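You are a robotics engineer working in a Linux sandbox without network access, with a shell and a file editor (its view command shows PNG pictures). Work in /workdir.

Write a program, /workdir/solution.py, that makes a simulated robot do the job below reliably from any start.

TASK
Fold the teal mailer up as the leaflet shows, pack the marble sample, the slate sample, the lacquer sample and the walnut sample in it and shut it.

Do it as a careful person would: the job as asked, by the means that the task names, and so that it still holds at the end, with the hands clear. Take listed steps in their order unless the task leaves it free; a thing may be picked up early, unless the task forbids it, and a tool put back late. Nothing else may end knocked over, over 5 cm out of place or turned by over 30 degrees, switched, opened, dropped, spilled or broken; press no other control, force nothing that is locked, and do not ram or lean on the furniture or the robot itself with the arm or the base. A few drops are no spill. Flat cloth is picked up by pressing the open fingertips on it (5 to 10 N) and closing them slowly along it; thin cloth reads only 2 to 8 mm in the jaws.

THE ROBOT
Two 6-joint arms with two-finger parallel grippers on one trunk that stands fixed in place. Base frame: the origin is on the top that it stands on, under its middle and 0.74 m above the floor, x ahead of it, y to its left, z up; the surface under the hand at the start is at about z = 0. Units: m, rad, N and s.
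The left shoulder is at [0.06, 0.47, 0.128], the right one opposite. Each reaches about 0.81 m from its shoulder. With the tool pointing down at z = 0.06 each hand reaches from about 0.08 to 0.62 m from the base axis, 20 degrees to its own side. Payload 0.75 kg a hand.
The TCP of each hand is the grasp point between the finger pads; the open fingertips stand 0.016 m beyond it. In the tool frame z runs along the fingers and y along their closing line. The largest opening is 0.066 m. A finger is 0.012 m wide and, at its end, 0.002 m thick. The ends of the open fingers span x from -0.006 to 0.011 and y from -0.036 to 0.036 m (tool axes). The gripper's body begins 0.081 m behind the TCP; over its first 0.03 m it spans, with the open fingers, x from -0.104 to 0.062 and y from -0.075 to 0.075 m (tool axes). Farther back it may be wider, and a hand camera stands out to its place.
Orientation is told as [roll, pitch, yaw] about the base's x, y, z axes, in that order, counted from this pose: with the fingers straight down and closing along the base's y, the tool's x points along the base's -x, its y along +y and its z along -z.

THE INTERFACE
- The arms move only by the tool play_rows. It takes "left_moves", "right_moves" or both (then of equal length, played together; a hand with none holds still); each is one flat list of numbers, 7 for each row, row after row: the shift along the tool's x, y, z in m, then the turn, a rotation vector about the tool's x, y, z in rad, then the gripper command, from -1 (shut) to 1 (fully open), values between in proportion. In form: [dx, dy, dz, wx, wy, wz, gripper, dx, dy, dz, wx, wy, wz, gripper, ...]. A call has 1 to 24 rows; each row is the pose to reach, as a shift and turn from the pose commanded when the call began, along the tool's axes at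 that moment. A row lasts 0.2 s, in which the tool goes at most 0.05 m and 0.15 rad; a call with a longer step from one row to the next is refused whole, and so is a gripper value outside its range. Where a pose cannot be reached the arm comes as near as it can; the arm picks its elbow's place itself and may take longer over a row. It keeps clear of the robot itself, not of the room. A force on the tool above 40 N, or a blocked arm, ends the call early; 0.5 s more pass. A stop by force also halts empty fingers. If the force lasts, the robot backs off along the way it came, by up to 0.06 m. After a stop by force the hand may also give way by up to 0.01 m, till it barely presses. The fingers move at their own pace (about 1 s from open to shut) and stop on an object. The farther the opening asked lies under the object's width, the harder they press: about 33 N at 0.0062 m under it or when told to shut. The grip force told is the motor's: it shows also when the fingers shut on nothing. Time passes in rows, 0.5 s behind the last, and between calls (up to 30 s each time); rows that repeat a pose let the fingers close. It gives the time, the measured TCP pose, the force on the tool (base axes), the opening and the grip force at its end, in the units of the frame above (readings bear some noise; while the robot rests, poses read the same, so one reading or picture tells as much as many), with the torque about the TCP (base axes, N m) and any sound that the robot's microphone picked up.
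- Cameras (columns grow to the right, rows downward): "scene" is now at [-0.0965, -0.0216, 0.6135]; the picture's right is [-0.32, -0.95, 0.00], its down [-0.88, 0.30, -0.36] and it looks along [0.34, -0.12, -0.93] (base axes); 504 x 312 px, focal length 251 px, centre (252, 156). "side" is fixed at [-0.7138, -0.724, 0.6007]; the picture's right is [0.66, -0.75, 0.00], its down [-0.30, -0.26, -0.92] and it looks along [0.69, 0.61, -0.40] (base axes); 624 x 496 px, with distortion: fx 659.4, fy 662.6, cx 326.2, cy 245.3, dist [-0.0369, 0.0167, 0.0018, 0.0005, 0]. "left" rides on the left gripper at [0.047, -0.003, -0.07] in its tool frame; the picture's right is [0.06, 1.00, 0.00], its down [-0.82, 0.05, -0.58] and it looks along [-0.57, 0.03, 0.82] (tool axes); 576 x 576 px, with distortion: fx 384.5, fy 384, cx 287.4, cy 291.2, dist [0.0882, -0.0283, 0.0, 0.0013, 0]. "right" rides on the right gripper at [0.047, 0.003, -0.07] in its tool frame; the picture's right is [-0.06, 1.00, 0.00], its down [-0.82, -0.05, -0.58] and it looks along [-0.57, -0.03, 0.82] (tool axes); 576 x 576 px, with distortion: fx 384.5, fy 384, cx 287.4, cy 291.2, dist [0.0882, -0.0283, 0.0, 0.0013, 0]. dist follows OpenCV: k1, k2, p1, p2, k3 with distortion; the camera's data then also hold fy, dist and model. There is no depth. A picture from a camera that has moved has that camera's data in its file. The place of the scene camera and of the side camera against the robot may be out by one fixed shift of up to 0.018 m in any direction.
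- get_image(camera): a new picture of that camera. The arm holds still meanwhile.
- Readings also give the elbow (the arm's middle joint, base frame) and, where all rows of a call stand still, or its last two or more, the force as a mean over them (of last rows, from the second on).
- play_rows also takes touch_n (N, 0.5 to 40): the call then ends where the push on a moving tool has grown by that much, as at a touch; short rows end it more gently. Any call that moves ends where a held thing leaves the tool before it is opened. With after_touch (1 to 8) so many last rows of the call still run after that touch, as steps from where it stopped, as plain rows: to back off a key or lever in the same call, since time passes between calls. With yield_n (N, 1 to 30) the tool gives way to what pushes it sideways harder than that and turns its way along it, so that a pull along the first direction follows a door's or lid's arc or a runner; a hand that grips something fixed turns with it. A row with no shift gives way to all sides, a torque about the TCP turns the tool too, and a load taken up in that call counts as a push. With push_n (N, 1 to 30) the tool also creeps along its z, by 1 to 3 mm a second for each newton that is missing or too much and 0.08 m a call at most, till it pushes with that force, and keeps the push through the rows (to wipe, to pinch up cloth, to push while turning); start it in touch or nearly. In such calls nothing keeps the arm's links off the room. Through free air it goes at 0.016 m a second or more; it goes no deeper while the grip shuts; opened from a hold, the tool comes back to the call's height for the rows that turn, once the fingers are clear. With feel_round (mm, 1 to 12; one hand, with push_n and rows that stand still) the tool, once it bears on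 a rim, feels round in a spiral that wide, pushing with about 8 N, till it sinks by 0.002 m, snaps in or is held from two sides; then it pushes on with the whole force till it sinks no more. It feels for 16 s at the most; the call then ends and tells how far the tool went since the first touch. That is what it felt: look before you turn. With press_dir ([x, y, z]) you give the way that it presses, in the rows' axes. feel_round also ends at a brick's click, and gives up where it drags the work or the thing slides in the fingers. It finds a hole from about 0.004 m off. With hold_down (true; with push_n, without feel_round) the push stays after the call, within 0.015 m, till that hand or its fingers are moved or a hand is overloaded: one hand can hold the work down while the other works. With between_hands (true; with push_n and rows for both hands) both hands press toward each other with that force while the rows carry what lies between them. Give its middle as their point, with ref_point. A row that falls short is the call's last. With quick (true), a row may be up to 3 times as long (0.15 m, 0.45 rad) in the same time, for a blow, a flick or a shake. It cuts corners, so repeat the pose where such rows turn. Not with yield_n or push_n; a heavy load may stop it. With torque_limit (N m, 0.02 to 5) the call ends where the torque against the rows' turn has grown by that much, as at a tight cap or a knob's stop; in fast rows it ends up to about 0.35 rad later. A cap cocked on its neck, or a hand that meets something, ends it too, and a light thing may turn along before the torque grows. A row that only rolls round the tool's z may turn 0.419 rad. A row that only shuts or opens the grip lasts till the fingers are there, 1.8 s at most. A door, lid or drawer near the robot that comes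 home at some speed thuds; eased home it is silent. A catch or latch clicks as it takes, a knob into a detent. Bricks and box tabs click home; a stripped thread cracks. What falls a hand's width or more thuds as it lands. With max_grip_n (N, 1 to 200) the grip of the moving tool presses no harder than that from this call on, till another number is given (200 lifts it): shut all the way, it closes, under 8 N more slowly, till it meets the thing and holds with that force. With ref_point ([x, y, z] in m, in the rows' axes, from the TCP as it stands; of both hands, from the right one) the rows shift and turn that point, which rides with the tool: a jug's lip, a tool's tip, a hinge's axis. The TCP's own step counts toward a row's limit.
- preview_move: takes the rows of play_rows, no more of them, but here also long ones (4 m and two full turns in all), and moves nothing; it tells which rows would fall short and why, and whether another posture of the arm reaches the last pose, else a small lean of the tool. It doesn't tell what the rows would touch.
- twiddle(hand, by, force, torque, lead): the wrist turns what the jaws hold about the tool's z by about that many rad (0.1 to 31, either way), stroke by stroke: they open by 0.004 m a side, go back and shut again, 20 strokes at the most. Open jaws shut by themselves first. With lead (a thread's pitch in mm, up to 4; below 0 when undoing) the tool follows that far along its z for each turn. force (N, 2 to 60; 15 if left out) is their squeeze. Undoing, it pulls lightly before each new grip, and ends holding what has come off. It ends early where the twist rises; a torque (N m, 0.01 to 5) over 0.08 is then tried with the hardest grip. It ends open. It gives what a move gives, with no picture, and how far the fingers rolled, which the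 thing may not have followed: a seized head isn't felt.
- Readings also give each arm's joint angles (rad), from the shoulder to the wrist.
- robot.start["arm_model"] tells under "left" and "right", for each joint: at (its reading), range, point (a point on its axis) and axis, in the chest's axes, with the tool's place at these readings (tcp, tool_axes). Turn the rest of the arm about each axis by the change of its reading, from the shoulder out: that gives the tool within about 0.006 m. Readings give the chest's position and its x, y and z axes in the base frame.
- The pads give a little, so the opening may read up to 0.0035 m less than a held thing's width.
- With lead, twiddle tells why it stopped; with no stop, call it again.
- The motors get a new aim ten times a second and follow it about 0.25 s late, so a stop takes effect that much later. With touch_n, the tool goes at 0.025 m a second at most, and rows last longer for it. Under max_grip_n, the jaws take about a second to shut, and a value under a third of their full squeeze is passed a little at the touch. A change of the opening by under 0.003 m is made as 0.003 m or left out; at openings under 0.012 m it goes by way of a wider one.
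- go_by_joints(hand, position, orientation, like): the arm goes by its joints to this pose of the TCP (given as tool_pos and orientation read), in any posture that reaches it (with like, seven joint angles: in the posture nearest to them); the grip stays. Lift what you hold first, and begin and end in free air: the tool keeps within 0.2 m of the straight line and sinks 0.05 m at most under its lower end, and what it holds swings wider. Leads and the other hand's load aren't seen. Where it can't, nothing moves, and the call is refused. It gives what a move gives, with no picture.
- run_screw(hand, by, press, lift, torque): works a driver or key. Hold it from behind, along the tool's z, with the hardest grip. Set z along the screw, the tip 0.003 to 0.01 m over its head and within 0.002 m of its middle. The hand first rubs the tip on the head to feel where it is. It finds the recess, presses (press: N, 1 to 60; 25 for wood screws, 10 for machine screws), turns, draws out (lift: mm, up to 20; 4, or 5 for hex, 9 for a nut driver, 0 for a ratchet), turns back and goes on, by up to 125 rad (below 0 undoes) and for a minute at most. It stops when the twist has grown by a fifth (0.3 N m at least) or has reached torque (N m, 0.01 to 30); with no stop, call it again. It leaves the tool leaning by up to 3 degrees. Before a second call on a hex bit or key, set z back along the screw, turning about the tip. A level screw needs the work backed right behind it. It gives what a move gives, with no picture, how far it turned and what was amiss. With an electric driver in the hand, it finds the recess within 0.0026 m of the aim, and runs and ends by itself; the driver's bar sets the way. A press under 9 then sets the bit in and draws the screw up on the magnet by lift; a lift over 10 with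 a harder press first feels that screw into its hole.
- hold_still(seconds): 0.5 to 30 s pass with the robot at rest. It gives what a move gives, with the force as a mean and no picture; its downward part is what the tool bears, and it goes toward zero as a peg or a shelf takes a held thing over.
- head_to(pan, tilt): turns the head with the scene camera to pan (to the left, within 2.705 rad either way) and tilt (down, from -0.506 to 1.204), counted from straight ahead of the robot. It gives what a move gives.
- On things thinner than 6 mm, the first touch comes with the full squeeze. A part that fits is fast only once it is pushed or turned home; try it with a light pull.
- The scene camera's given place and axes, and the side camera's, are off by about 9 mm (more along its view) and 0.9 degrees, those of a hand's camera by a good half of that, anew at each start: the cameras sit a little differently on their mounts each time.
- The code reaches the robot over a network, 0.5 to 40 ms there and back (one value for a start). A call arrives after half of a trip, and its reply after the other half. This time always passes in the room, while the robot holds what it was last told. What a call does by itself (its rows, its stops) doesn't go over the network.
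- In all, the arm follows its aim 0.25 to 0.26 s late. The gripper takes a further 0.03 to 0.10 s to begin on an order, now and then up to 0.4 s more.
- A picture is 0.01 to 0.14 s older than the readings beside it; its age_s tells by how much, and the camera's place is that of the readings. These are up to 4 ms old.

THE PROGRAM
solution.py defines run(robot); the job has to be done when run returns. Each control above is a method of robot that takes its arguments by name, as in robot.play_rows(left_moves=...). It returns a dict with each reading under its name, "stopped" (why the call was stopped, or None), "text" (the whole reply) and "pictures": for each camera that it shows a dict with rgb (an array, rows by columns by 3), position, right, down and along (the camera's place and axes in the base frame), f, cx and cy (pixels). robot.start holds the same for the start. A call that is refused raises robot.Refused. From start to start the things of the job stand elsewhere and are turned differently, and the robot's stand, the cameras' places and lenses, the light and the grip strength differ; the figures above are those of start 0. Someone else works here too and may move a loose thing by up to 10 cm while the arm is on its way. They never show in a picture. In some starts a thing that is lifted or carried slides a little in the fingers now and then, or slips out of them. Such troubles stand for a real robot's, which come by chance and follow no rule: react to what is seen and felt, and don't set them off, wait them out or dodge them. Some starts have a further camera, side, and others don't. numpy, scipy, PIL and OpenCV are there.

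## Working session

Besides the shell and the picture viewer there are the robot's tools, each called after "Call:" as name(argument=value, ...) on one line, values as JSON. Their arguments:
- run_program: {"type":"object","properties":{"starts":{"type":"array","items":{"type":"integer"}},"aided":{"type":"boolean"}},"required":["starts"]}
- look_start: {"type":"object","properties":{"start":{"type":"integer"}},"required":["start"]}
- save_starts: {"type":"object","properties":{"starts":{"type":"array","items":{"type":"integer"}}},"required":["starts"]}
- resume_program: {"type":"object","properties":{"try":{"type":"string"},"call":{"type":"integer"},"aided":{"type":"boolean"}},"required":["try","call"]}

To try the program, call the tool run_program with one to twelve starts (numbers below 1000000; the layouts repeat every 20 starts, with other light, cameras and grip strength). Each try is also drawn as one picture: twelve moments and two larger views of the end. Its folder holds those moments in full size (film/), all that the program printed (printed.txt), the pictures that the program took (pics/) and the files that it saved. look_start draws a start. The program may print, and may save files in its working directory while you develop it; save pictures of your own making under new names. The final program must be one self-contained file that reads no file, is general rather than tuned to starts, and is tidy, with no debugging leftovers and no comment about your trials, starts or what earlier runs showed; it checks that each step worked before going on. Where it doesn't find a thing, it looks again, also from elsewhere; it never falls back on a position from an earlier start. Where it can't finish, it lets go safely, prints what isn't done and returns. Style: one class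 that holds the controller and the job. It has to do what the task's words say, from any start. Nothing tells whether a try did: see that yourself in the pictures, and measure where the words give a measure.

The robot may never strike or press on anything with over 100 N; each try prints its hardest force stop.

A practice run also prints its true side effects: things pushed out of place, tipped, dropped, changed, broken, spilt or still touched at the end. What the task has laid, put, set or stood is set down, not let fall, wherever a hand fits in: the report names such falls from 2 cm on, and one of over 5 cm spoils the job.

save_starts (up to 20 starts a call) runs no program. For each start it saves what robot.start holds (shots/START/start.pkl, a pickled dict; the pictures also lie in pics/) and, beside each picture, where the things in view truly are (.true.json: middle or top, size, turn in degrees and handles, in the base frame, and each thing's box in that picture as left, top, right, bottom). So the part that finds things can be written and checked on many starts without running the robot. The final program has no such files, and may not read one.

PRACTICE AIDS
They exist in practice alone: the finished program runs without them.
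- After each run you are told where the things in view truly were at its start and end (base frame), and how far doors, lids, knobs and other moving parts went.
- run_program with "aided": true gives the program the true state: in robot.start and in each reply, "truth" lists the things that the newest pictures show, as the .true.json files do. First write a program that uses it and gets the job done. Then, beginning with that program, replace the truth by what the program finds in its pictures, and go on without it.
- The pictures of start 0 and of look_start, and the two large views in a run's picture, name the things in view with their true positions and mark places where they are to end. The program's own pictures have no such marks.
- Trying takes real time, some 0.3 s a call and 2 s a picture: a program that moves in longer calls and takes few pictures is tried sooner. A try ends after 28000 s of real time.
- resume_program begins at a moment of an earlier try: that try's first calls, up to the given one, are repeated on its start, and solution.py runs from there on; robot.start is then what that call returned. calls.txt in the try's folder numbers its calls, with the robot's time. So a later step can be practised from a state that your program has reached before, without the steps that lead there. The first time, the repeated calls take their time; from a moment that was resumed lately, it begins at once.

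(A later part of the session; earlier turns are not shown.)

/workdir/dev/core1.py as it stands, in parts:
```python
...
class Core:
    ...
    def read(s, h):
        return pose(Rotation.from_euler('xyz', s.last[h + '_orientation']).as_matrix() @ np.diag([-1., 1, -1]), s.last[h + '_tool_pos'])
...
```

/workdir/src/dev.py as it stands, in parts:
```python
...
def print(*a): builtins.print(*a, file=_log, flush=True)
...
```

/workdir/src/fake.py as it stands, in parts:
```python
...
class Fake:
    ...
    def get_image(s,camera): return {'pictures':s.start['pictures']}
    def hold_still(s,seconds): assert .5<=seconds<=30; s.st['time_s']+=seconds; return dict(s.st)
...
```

```bash
cd /workdir && sed -n 400,668p solution.py; sed -n 876,978p solution.py; python3 - <<'E'
from PIL import Image, ImageDraw
d='runs/098_start1016/pics/'
ns=['423_scene','440_scene','444_scene','461_scene','462_left','466_scene']
m=Image.new('RGB',(1512,936))
for i,n in enumerate(ns):
    im=Image.open(d+n+'.png').convert('RGB')
    if 'scene' in n: im=im.crop((60,20,396,228))
    im=im.resize((504,312) if 'scene' in n else (312,312))
    ImageDraw.Draw(im).text((4,4),n,fill=(255,255,0))
    m.paste(im,((i%3)*504,(i//3)*312))
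m.crop((0,0,1512,624)).save('/tmp/m.png')
E
```

```text
    def resync(self, h):
        arm = self.arm[h]
        arm.q, arm.goal, arm.load = self.motors(h), self.where(h), FREE
        arm.slack, arm.trim, arm.drag, arm.lead = np.zeros((4, 6))

    def command(self, h, goal, opening, load):
        """The pose to ask for so that the soft arm stands at the goal while it exerts the load."""
        arm = self.arm[h]
        arm.load = arm.load if load is None else array(load, float)
        arm.opening = arm.opening if opening is None else opening
        arm.effort = arm.effort if arm.load.any() else 1.
        true = self.solve(h, goal, arm.q + self.offset(h))[0]
        q = true - self.offset(h)
        arm.trim = arm.trim * np.exp(-abs(q - arm.q) / .03)
        arm.slack = np.clip(arm.slack + (q - arm.q) / .004, -1, 1)
        arm.q, arm.goal, arm.drag = q, goal, FRICTION * arm.slack
        arm.drag[1] *= max(.15, norm((at(goal, -.2 * Z) - arm.point[1])[:2]) - .05)
        total, weights = np.zeros(6), np.full(6, .3)
        for near, valid, lag in arm.lags:
            weight = valid * (np.exp(-(q - near) ** 2 @ (1, 6, 3, 3, 2, .3) / .8) + .02)
            total, weights = total + weight * lag, weights + weight
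        strain = self.jacobian(h, true)[1][:3].T @ arm.load * arm.effort / STIFFNESS
        arm.lead = arm.drag + total / weights + arm.trim + strain
        return self.forward(h, q + arm.lead)

    def play(self, **paths):
        """Move the hands together along paths of (pose, opening, load); None keeps an opening or a load."""
        for _ in range(6):
            rows, before = [], {h: self.arm[h].aim for h in paths}
            for index in range(max(map(len, paths.values()))):
                aims = {h: self.command(h, *path[min(index, len(path) - 1)]) for h, path in paths.items()}
                steps = array([gap(before[h], aims[h]) for h in paths])
                parts = 1 + int(max(norm(steps[:, :3], axis=1).max() / .048, norm(steps[:, 3:], axis=1).max() / .145))
                rows += [(index, {h: (blend(before[h], aims[h], share), self.arm[h].opening) for h in paths})
                         for share in np.arange(1, parts + 1) / parts]
                before = aims
            while rows:
                batch = [row for _, row in rows[:21]]  # less than half a turn in a call
                done = self.send(batch)
                rows = rows[len(batch) if done is None else done:]
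                if done is not None:
                    break
            if not rows:
                return
            paths = {h: paths.get(h, [(self.arm[h].goal, None, None)]) for h in HANDS}
            paths = {h: path[min(rows[0][0], len(path) - 1):] for h, path in paths.items()}
        raise RuntimeError('the arm is held up again and again')

    def send(self, rows):
        """Play rows of aims and openings in one call; if it ends early, tells how many rows are done with."""
        moves = {f'{h}_moves': [] for h in rows[0]}
        for row in rows:
            for h, (aim, opening) in row.items():
                step = gap(np.eye(4), inverse(self.arm[h].aim) @ aim)
                moves[f'{h}_moves'] += np.r_[step, np.clip(2 * opening / JAW - 1, -1, 1)].tolist()
        self.note(self.robot.play_rows(**moves), {h: aim for h, (aim, _) in rows[-1].items()})
        if self.last['stopped']:
            return self.after_stop() - 1
        short = re.search(r'(left|right) hand out of reach.*?row (\d+).*?short by ([\d.]+) m', self.last['text'])
        if not short:
            return None
        for h in rows[0]:
            self.arm[h].aim = self.forward(h, self.motors(h) + self.arm[h].lead)
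            self.anchor(h)
        self.require(float(short[3]) <= .008, f'the {short[1]} hand cannot get there')
        return int(short[2])

    def by_joints(self, h, q):
        """Go to these joint angles by a joint move."""
        arm = self.arm[h]
        arm.q = q - self.offset(h)
        aim = self.command(h, self.forward(h, q), None, None)
        orientation = Rotation.from_matrix(aim[:3, :3] * (-1, 1, -1)).as_euler('xyz')
        self.note(self.robot.go_by_joints(hand=h, position=aim[:3, 3].tolist(), orientation=orientation.tolist(),
                                          like=np.insert(arm.q + arm.lead, 2, 0).tolist()), {h: aim})
        self.require(not self.last['stopped'], self.last['stopped'])

    def anchor(self, h):
        """Make sure of the commanded pose by a joint move on the spot, if the robot allows one here."""
        with suppress(self.robot.Refused):
            self.by_joints(h, self.motors(h) + self.offset(h))

    def after_stop(self):
        """Get ready to go on after a harmless stop, more gently if it was for force; tells the row it came in."""
        found = re.search(r'row (\d+) \((left|right) hand\): (the force|the held thing)', self.last['text'])
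        self.require(found, self.last['stopped'])
        arm = self.arm[found[2]]
        if found[3] == 'the force':
            self.require(arm.load.any() and arm.effort > .3, f'the {found[2]} hand has run into something')
            arm.effort *= .6
        elif self.carrying:
            self.carrying = False
            raise RuntimeError('the sample has slipped out of the fingers')
        return int(found[1])

    def note(self, reply, aims=None):
        """Take in a reply; a stop makes the measured poses the commanded ones."""
        self.last = reply
        self.clicks += sum(line.count('click') for line in reply['text'].splitlines() if line.startswith('heard'))
        for h, arm in self.arm.items():
            if reply['stopped']:
                arm.aim, arm.q = self.reading(h), self.motors(h)
            elif aims and h in aims:
                arm.aim = aims[h]

    def wait(self, seconds):
        self.note(self.robot.hold_still(seconds=seconds))

    def go(self, h, goal, opening=None, load=None, step=.035, repeat=0, learn=True):
        """Move in a straight line; in free air this also learns how the joints lag here."""
        arm, before = self.arm[h], self.motors(h)
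        way = gap(arm.goal, goal)
        count = max(1, int(np.ceil(max(norm(way[:3]) / step, norm(way[3:]) / min(.11, step * 8)))))
        shares = np.minimum(np.arange(1, count + repeat + 1) / count, 1)
        self.play(**{h: [(blend(arm.goal, goal, share), opening, load) for share in shares]})
        q = self.motors(h)
        lag = arm.q + arm.lead - q - arm.drag
        if learn and not arm.load.any() and abs(lag).max() < .06:
            moved = (abs(q - before) > .004) & ((q - before) * arm.slack > 0)
            arm.lags = arm.lags[-60:] + [(q, moved | (FRICTION == 0), lag)]

    def arrived(self, h):
        return norm(gap(self.where(h), self.arm[h].goal)[:3]) < .0012

    def reach(self, h, goal, **how):
        """Go to a pose in free air and trim away what the joints' friction leaves over."""
        arm = self.arm[h]
        self.go(h, goal, **how)
        for _ in range(3):
            if self.arrived(h):
                break
            error = arm.q - self.motors(h)
            overshot = (error * arm.slack < 0) & (abs(error) > .002) & (FRICTION > 0)
            arm.slack = np.where(overshot, np.sign(error), arm.slack)
            trailing = (error * arm.slack > 0) | (FRICTION == 0)
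            arm.trim = np.where(overshot, 0, arm.trim + .8 * error * trailing)
            self.play(**{h: [(arm.goal, None, None)]})

    def insist(self, h):
        """Push on against a springy thing until the hand is where it should be."""
        arm = self.arm[h]
        for _ in range(3):
            if self.arrived(h):
                break
            arm.trim = arm.trim + .9 * (arm.q - self.motors(h))
            self.play(**{h: [(arm.goal, None, None)]})

    def move_by(self, h, vector, **how):
        """Shift a hand along the mailer's axes and stop pushing."""
        self.go(h, shift(self.box[:3, :3] @ vector) @ self.arm[h].goal, load=FREE, learn=False, **how)

    def draw_back(self, h, distance, **how):
        self.go(h, self.arm[h].goal @ shift(-distance * Z), load=FREE, learn=False, **how)

    def jaws(self, h, opening):
        self.go(h, self.arm[h].goal, opening, repeat=3, learn=False)

    def let_go(self, h, opening=.04, back=.06):
        self.draw_back(h, 0)
        self.jaws(h, opening)
        self.draw_back(h, back)

    def lean_on(self, h, force):
        """Press down where the hand stands, as hard as asked but short of the robot's force stop."""
        arm, load = self.arm[h], min(force, 6)
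        arm.q, arm.goal, arm.trim = self.motors(h), self.where(h), np.zeros(6)
        arm.slack = -np.tanh(self.jacobian(h, arm.q + self.offset(h))[1][2] / .02)
        while True:
            self.play(**{h: [(arm.goal, None, -load * Z)]})
            if load >= force or self.felt(h) > 29:
                return
            load = min(force, load + 6, load + (33 - self.felt(h)) / 1.3)

    def bear(self, h, goal, force):
        """Come down on a surface and press on it; tells how much higher than thought it is."""
        self.reach(h, shift(.012 * Z) @ goal)
        self.go(h, shift(-.001 * Z) @ goal, load=-6 * Z, step=.005)
        height = self.where(h)[2, 3] - goal[2, 3]
        self.lean_on(h, force)
        return height

    # ------------------------------------------------------------------ routes through free air

    def body(self, h, q, opening):
        """Centres and radii of balls that cover the hand and the forearm."""
        (frame, joints, _), balls = self.chain(h, q), hand_balls(opening)
        forearm = np.linspace(at(frame, -.2 * Z), joints[2], 8)
        return np.r_[at(frame, balls[:, :3]), forearm], np.r_[balls[:, 3], [.04] * 8]

    def clearance(self, h, table=0.):
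        """A function that tells how much room an arm has from the mailer, the robot, its limits and keep-out zones.

        The zones cover whatever may stand on the table at either side of the work and upright beyond it.
        """
        frames, other = array(list(unfold(self.box, self.angle).values())), self.arm[OTHER[h]]
        others, sizes = self.body(OTHER[h], other.q + self.offset(OTHER[h]), other.opening)
        foot = self.arm[h].point[0]

        def room(q, opening):
            points, radii = self.body(h, q, opening)
            x, y, z = points.T
            local = in_panel_frames(frames, points)
            mailer = np.hypot(beside_panels(local).clip(0), local[..., 2] - CARD / 2).min(0)
            clutter = z - table - .06 * (abs(y - .2) > .32)
            mast = to_segment(points, 0 * Z, array([-.1, 0, .6])) - .05
            leaflet = np.max([.39 + .35 * z - x, z - .27, abs(y - .13) - .33], 0)
            from_foot = np.hypot(x - foot[0], y - foot[1])
            own_base = np.maximum(from_foot - .07, z - .16) + (np.arange(len(z)) >= len(z) - 6)
            other_arm = (norm(points[:, None] - others, axis=2) - sizes).min(1) - .01
            nearest = np.min([mailer, clutter, mast, leaflet, own_base, other_arm], 0) - radii
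            limits = .2 * min(2.75 - q[2], q[2] - .2, q[4] - .1, 2.2 - q[4], 3.05 - abs(q[5]))
            ceiling = .18 - z[0] if self.carrying else 1  # what may slip is carried low
            return min(nearest.min(), limits, ceiling, from_foot[-8] - .12)
        return room

    def may_reach(self, h, goal):
        """Ask the robot whether a hand can come down to a pose, with some room to spare toward the arm's foot."""
        arm = self.arm[h]
        nearer = shift(.015 * unit((arm.point[0] - goal[:3, 3]) * (1, 1, 0))) @ goal
        above, there = (self.posture(h, nearer @ shift(-behind * Z))[0] - self.offset(h) for behind in (.09, 0))
        rows = array([np.r_[gap(np.eye(4), inverse(arm.aim) @ self.forward(h, q)), 1]
                      for q in (*np.linspace(arm.q, above, 13), there)])
        for before, after in zip(rows[:, 3:6], rows[1:, 3:6]):
            after -= 2 * np.pi * unit(after) if before @ after < -1 else 0  # on past half a turn
        return 'fall short' not in self.robot.preview_move(**{f'{h}_moves': rows.ravel().tolist()})['text']

    def travel(self, h, goal, opening=0.):
        """Go to a pose by a joint-space route that keeps clear of everything."""
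        arm, room, width = self.arm[h], self.clearance(h), max(opening, self.arm[h].opening)
        start = (arm.q if abs(arm.q - self.motors(h)).max() < .2 else self.motors(h)) + self.offset(h)
        end, miss = self.posture(h, goal)
        self.require(miss < .01, f'the {h} hand cannot reach that far')
        low, high = arm.range.T
        first, last = room(start, width), room(end, width)

        def route(vias):
            knots = [start, *np.clip(vias, low + .1, high - .1), end]
            return np.concatenate([np.linspace(a, b, 2 + int(max(abs(b - a) * PACE)))[1:]
                                   for a, b in zip(knots, knots[1:])])

        def crowding(vias):
            path = route(vias)
            gained = np.arange(len(path)) * .008
            wanted = np.minimum(first + gained + .008, last + gained[::-1]).clip(max=.03)
            return ((wanted - [room(q, width) for q in path]).clip(0) ** 2).sum() * 1e4, .01 * len(path)

        by_joint = np.linspace(start, end, 4)[1:3]
        line = np.linspace(self.forward(h, start), goal, 4)[1:3, :3, 3] + .03 * Z
        by_line = array([self.solve(h, pose(self.forward(h, q)[:3, :3], xyz), q)[0] for q, xyz in zip(by_joint, line)])
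        best = min(by_joint, by_line, key=lambda vias: sum(crowding(vias)))
        least = crowding(best)
        for _ in range(400):
            if least[0] < .15:
                break
            spread = array([.25, .25, .25, .4, .3, .6]) * self.chance.random()
            stray = self.chance.normal(0, spread, (self.chance.integers(1, 3), 6))
            if sum(cost := crowding(best + stray)) < sum(least):
                best, least = best + stray, cost
        self.require(least[0] < 50, f'the {h} hand finds no clear way')
        # With the wrist nearly straight a pose leaves the joints open, so up to there they are named.
        path, arm.load = route(best), FREE
        straight = np.nonzero(np.r_[start[4], path[:-1, 4]] < .2)[0]
        if straight.size:
            for q in path[straight[-1] % 3:straight[-1] + 1:3]:
                self.by_joints(h, q)
            path = path[straight[-1]:]
        self.play(**{h: [(self.forward(h, q), opening, FREE) for q in path]})

        return unfold(np.eye(4), self.angle if angle is None else {**self.angle, name: angle})[name]

    def approach(self, h, target, opening, above=FREE, behind=0.):
        """Travel to a stand-off from a pose in the mailer frame, and look from there until the mailer stays put."""
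        def standoff():
            return self.box @ shift(above) @ target() @ shift(-behind * Z)

        self.holds[h] = None
        for _ in range(3):
            self.travel(h, standoff(), opening)
            self.look(h)
            if norm(gap(self.arm[h].goal, standoff())[:3]) < .02:
                return self.box @ target()
        raise RuntimeError('the mailer does not stay where it is seen')

    def park(self, h):
        self.holds[h] = None
        self.travel(h, attitude(array([.3, .44 * SIDE[h], .2]), 0, 0, -90), self.arm[h].opening)

    def press_on(self, h, spot, way, force, opening=0., above=.04 * Z):
        """Hold the mailer down with the fingertips."""
        goal = self.approach(h, lambda: touching(mm(*spot), Z, *way, opening), opening, above)
        self.bear(h, goal, force)
        self.holds[h] = 'pressing'

    def lift_off(self, h):
        self.move_by(h, .045 * Z)
        self.holds[h] = None

    def slide(self, target, forces, rounds=4):
        """Drag the mailer with the hands that press on it; one hand can only shift it, two can also turn it."""
        before = {h: -self.arm[h].load[2] for h in forces}
        for _ in range(rounds):
            if len(forces) == 1:
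                target = pose(self.box[:3, :3], target[:3, 3])
            way = gap(self.box, target)
            if norm(way[:2]) < .008 and abs(way[5]) < .05:
                break
            end, paths = blend(self.box, target, 1.2), {}
            count = 2 + int(max(norm(way[:3]) / .012, abs(way[5]) / .05))
            for h, force in forces.items():
                start = shift(gap(self.arm[h].goal, self.where(h))[:3] * (1, 1, 0)) @ self.arm[h].goal
                spot = at(inverse(self.box) @ start, TIP)
                pulls = [at(blend(self.box, end, (k + 1) / count), spot) - at(self.box, spot) for k in range(count)]
                load = force * (.6 * pulls[-1] / max(norm(pulls[-1]), .01) - Z)
                paths[h] = [(shift(pull) @ start, None, load) for pull in pulls]
                paths[h].append((paths[h][-1][0], None, -force * Z))
            self.play(**paths)
            self.expect_box(target, .004 + .15 * norm(way[:2]) + .03 * abs(way[5]))
            self.look()
        for h in forces:
            self.lean_on(h, before[h])

    def grip_front_wall(self, h):
        """Take the upright front wall from above: a hold that also carries and turns the mailer."""
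        if self.holds[h] == 'front wall':
            return
        v, tilt = (50, 12) if h == 'left' else (-42, 28)
        goal = self.approach(h, lambda: attitude(mm(-61.3, v, 33), tilt, -90 * SIDE[h], 90 * SIDE[h]), .05, .06 * Z)
        self.reach(h, goal)
        self.jaws(h, 0)
        self.expect('front wall', 90, 3)
        self.look()
        self.holds[h] = 'front wall'

    def carry(self, h, target, force):
        """Move the mailer by its front wall, then press it down."""
        way = gap(self.box, target)
        if norm(way[:2]) > .006 or abs(way[5]) > .04:
            self.reach(h, target @ inverse(self.box) @ self.where(h), load=-Z, step=.015)
            self.expect_box(target, .005)
            self.look()
        self.lean_on(h, force)

    def pry(self, h, name, edge, way, push, top, deepest):
        """Lift a flat flap by the friction of one fingertip on its cut edge, so that it stays a little raised."""
        panel, edge = PANELS[name], mm(*edge, 0)
        inward = panel.inward
        radius = (panel.hinge - edge) @ inward

        def finger_at(point):
            return attitude(point, *way, -(JAW / 2 + .001) * np.cos(rad(way[2])))

        start = self.approach(h, lambda: finger_at(edge - .012 * inward), JAW, .035 * Z)
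        edge[2], axes = self.bear(h, start, 5), self.box[:3, :3]
        self.ground = np.clip(.7 * edge[2], -.001, .001)  # where this hand has felt the table
        for depth in mm(*range(-7, deepest + 1, 2)):
            down = 0 if self.felt(h) > 22 else 3
            self.go(h, self.box @ finger_at(edge + depth * inward), load=axes @ (push * inward - down * Z), step=.005)
            if self.felt(h) > 27 and depth > -.004:
                break
        edge, rows = edge + depth * inward, []
        for angle in rad(np.arange(0, top + 1, 2)):
            out, up = Z * np.sin(angle) - inward * np.cos(angle), Z * np.cos(angle) + inward * np.sin(angle)
            load = axes @ (push * (.2 * min(1, 3 * angle) * up - out))
            rows.append((self.box @ finger_at(edge + (inward + out) * radius), None, load))
        self.play(**{h: rows})
        self.move_by(h, -.025 * inward)
        wall = next(hinge for hinge in HINGES if hangs_on(name, hinge))
        self.expect(wall, self.angle[wall], 3)
        self.expect(name, .33 * top, 10)
        self.look(h)
```

View /tmp/m.png

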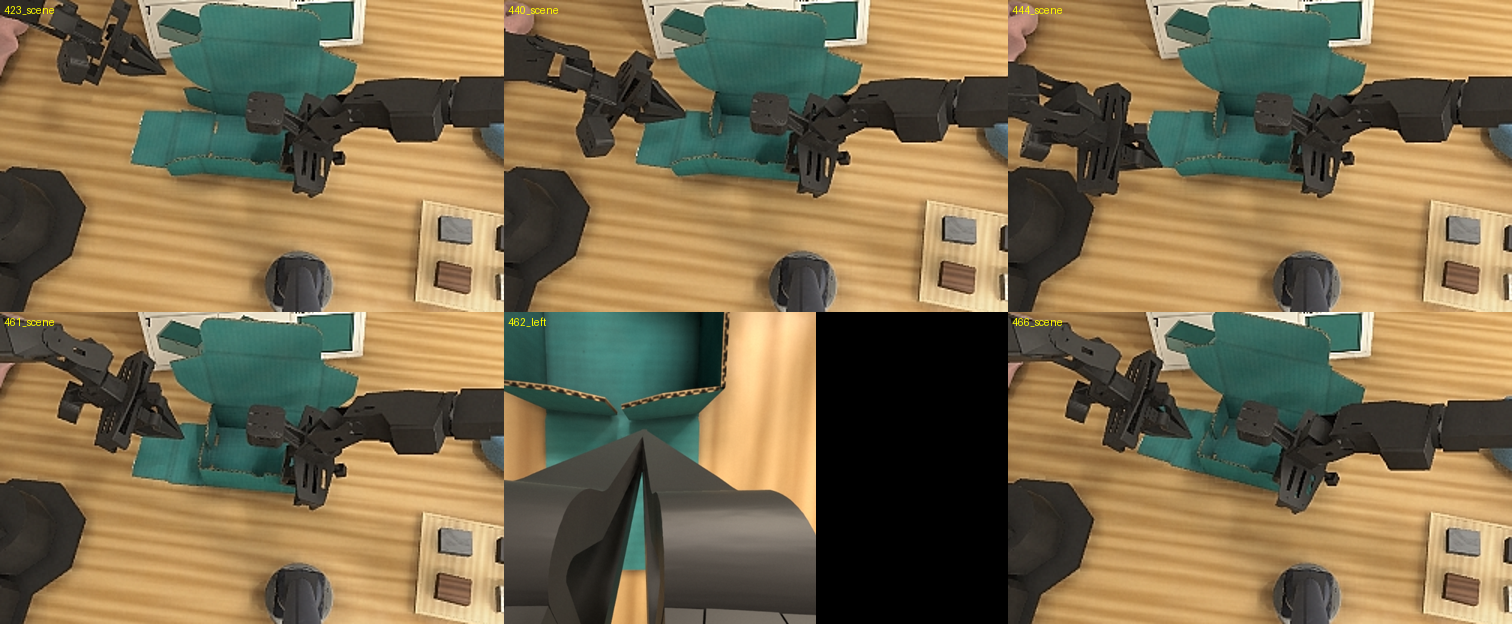

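```bash
cd /workdir && cp solution.py /tmp/solution_keep.py && cat > solution.py <<'E'
def run(robot):
    print(robot.start['text'])
    print(robot.hold_still(seconds=.5)['text'])
    for camera in ('scene', 'side', 'left'):
        try:
            robot.get_image(camera=camera)
        except Exception as trouble:
            print(camera, trouble)
E
```

```text
(no output)
```

Call:
resume_program(try="098_start1016", call=443)

```text
start 1016: the program ran to its end; ended at 630 s after 4 calls; force stops 0; side effects: mailer front is still touched; picture: runs/099_start1016/film.png
truly, at the start (base frame, m): teal mailer middle [0.149, 0.155, 0.002], turned -102.0 degrees; marble sample middle [0.028, -0.331, 0.014], turned -3.0 degrees; teal mailer inside top [0.153, 0.154, 0.003], turned -102.0 degrees; slate sample middle [0.115, -0.245, 0.014], turned -3.0 degrees; lacquer sample middle [0.106, -0.339, 0.014], turned -9.0 degrees; walnut sample middle [0.038, -0.237, 0.014], turned -9.0 degrees; blue pyjama top middle [0.324, -0.4, 0.029], its own corners (two of the hem, then the upper outer ends) [[0.372, -0.42, 0.002], [0.306, -0.414, 0.001], [0.238, -0.42, 0.001], [0.389, -0.362, 0.001]], the middle of its top edge [0.269, -0.385, 0.022], 20% lying open; fingertip towel middle [0.454, 0.679, 0.019], its own corners [[0.475, 0.755, 0.003], [0.546, 0.674, 0.003], [0.334, 0.617, 0.003], [0.464, 0.736, 0.029]], 33% lying open; teal mailer left inner wall middle [0.191, 0.35, 0.002], turned to 0.0 degrees (shut 90.0, open 0.0); fingertip towel middle [0.28, 0.71, 0.023], its own corners [[0.336, 0.695, 0.003], [0.292, 0.608, 0.003], [0.227, 0.621, 0.003], [0.358, 0.745, 0.003]], 27% lying open; teal mailer left lid wing middle [0.354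, 0.224, 0.002], turned to 0.0 degrees (shut 90.0, open 0.0); teal mailer left back ear middle [0.265, 0.256, 0.002], turned to 0.0 degrees (shut 90.0, open 0.0); sample board middle [0.072, -0.288, 0.005], turned -6.0 degrees; teal mailer left wall top middle [0.184, 0.316, 0.002], turned to 0.0 degrees (shut 90.0, open 0.0); teal mailer left outer wall middle [0.176, 0.282, 0.002], turned to 0.0 degrees (shut 90.0, open 0.0); mailer leaflet middle [0.556, 0.135, 0.133], turned -79.0 degrees
truly, at the end (base frame, m): teal mailer middle [0.25, 0.09, 0.002], turned -100.0 degrees; marble sample middle [0.028, -0.331, 0.014], turned -3.0 degrees; teal mailer inside top [0.254, 0.09, 0.003], turned -100.0 degrees; slate sample middle [0.115, -0.245, 0.014], turned -3.0 degrees; lacquer sample middle [0.106, -0.339, 0.014], turned -9.0 degrees; walnut sample middle [0.038, -0.237, 0.014], turned -9.0 degrees; teal mailer front wall middle [0.189, 0.101, 0.033], turned to 90.0 degrees (shut 90.0, open 0.0); teal mailer right front ear middle [0.2, 0.003, 0.032], turned to 89.5 degrees (shut 90.0, open 0.0); teal mailer right inner wall middle [0.234, 0.0, 0.034], turned to 95.9 degrees (shut 90.0, open 0.0); teal mailer right wall top middle [0.233, -0.003, 0.065], turned to 83.4 degrees (shut 90.0, open 0.0); teal mailer right outer wall middle [0.233, -0.007, 0.033], turned to 89.6 degrees (shut 90.0, open 0.0); teal mailer back wall middle [0.311, 0.08, 0.033], turned to 88.9 degrees (shut 90.0, open 0.0); teal mailer left inner wall middle [0.285, 0.287, 0.002], turned to -0.1 degrees (shut 90.0, open 0.0); teal mailer left front ear middle [0.233, 0.193, 0.032], turned to 82.8 degrees (shut 90.0, open 0.0); teal mailer lid middle [0.312, 0.079, 0.124], turned to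 0.6 degrees (shut 90.0, open 0.0); teal mailer left wall top middle [0.279, 0.253, 0.002], turned to -0.0 degrees (shut 90.0, open 0.0)
truly, parts that move: teal mailer left inner wall turns from 90 (shut) to 0 (open) degrees: 0 at the start, -0.1 to 0 on the way, -0.1 at the end; teal mailer left lid wing turns from 90 (shut) to 0 (open) degrees: 0 at the start, 0 to 0.5 on the way, 0.3 at the end; teal mailer left back ear turns from 90 (shut) to 0 (open) degrees: 0 at the start, -16.9 to 154.3 on the way, 86.3 at the end; teal mailer left wall top turns from 90 (shut) to 0 (open) degrees: 0 at the start, 0 to 0 on the way, -0 at the end; teal mailer left outer wall turns from 90 (shut) to 0 (open) degrees: 0 at the start, 0 to 0.9 on the way, 0.4 at the end; teal mailer right back ear turns from 90 (shut) to 0 (open) degrees: 0 at the start, -36 to 156.3 on the way, 89.5 at the end; teal mailer back wall turns from 90 (shut) to 0 (open) degrees: -0 at the start, -0 to 149.8 on the way, 88.9 at the end; teal mailer right outer wall turns from 90 (shut) to 0 (open) degrees: 0 at the start, -0.1 to 90.7 on the way, 89.6 at the end
time_s: 629.1
left_tool_pos: [0.1858, 0.3659, 0.0645]
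left_orientation: [0.137, 0.361, 0.759]
left_wrist_force: [2.5, 0.7, -0.5]
left_moment: [-0.03, 0.06, -0.03]
left_grip_width: 0.066
left_gripper_force: 0.0
left_joint angles: [0.372, -0.286, 0.0, 2.515, 0.279, 1.215, 0.969]
left_elbow: [0.034, 0.4801, 0.433]
right_tool_pos: [0.1879, 0.0549, 0.0529]
right_orientation: [0.046, -0.494, 1.365]
right_wrist_force: [-0.1, 1.5, 0.4]
right_moment: [0.02, -0.05, -0.05]
right_grip_width: 0.0019
right_gripper_force: 33.1
right_joint angles: [1.304, 0.447, 0.0, 1.627, 0.136, 0.585, -0.168]
right_elbow: [0.1079, -0.2929, 0.3729]
left joints allow a turn about the tool's z of: [4.014, -2.094]
chest position: [-0.0, -0.0, 0.1281]
chest axes: [[1.0, 0.0, 0.0], [0.0, 1.0, 0.0], [0.0, 0.0, 1.0]]
head pan, tilt: [0.101, 1.199]
stops so far: 1
stopped in row 14 (left hand): the arm was blocked (arm near the robot's body); the commanded pose is now the measured one
time_s: 630.1
left_tool_pos: [0.1859, 0.366, 0.0645]
left_orientation: [0.137, 0.359, 0.759]
left_wrist_force: [2.1, -0.4, -1.6]
left_mean force: [1.98, 0.34, -1.63]
left_moment: [-0.06, 0.09, -0.06]
left_grip_width: 0.066
left_gripper_force: 0.0
left_joint angles: [0.372, -0.288, 0.0, 2.515, 0.279, 1.215, 0.969]
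left_elbow: [0.034, 0.4801, 0.433]
right_tool_pos: [0.1879, 0.0549, 0.0529]
right_orientation: [0.046, -0.494, 1.365]
right_wrist_force: [-0.9, 0.6, 0.6]
right_mean force: [-0.45, 0.61, -0.32]
right_moment: [-0.01, -0.03, -0.02]
right_grip_width: 0.0019
right_gripper_force: 32.9
right_joint angles: [1.304, 0.447, 0.0, 1.627, 0.136, 0.585, -0.168]
right_elbow: [0.1079, -0.2929, 0.3729]
chest position: [-0.0, -0.0, 0.1281]
chest axes: [[1.0, 0.0, 0.0], [0.0, 1.0, 0.0], [0.0, 0.0, 1.0]]
head pan, tilt: [0.101, 1.199]
stops so far: 1
```

```bash
cd /workdir && cp final_v1.py solution.py && md5sum solution.py && ls runs | tail -2 && ls runs/$(ls runs | tail -1)/pics | tail -8
```

```text
6455d7f0e66832dd56ee49e42f5f4998  solution.py
098_start1019
099_start1016
494_scene.json
494_scene.png
495_side.json
495_side.png
496_left.json
496_left.png
```

```bash
cd /workdir && python3 - <<'E'
from PIL import Image
d='runs/099_start1016/pics/'
a=Image.open(d+'494_scene.png').convert('RGB').crop((0,40,336,248)).resize((806,499),Image.LANCZOS)
b=Image.open(d+'495_side.png').convert('RGB')
m=Image.new('RGB',(1430,499)); m.paste(a,(0,0)); m.paste(b,(806,0)); m.save('/tmp/m.png')
E
```

```text
(no output)
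```

View /tmp/m.png

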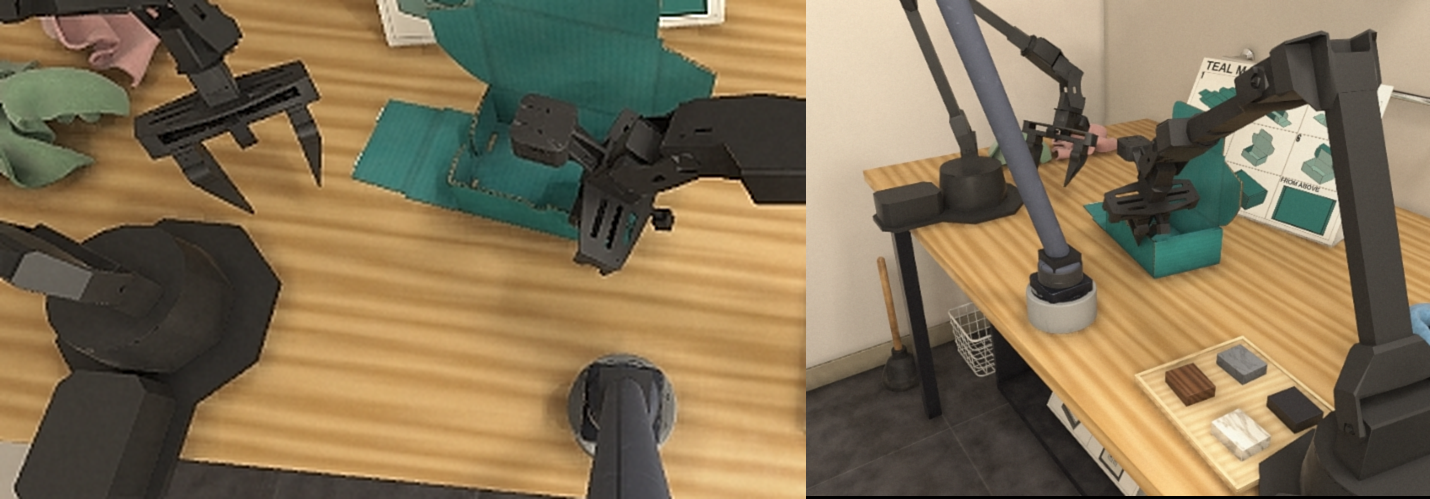

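```bash
cd /workdir && cmp solution.py runs/098_start1019/solution.py && cmp solution.py runs/097_start1000/solution.py && echo "identical to the tested file" && python3 -c "import ast;t=ast.parse(open('solution.py').read());print([n.name for n in t.body if isinstance(n,ast.ClassDef)])" && (grep -n -E "open\(|pickle|truth|imwrite|\.save\(" solution.py || echo "no file access or aids")
```

```text
identical to the tested file
['MailerPacker']
no file access or aids
```

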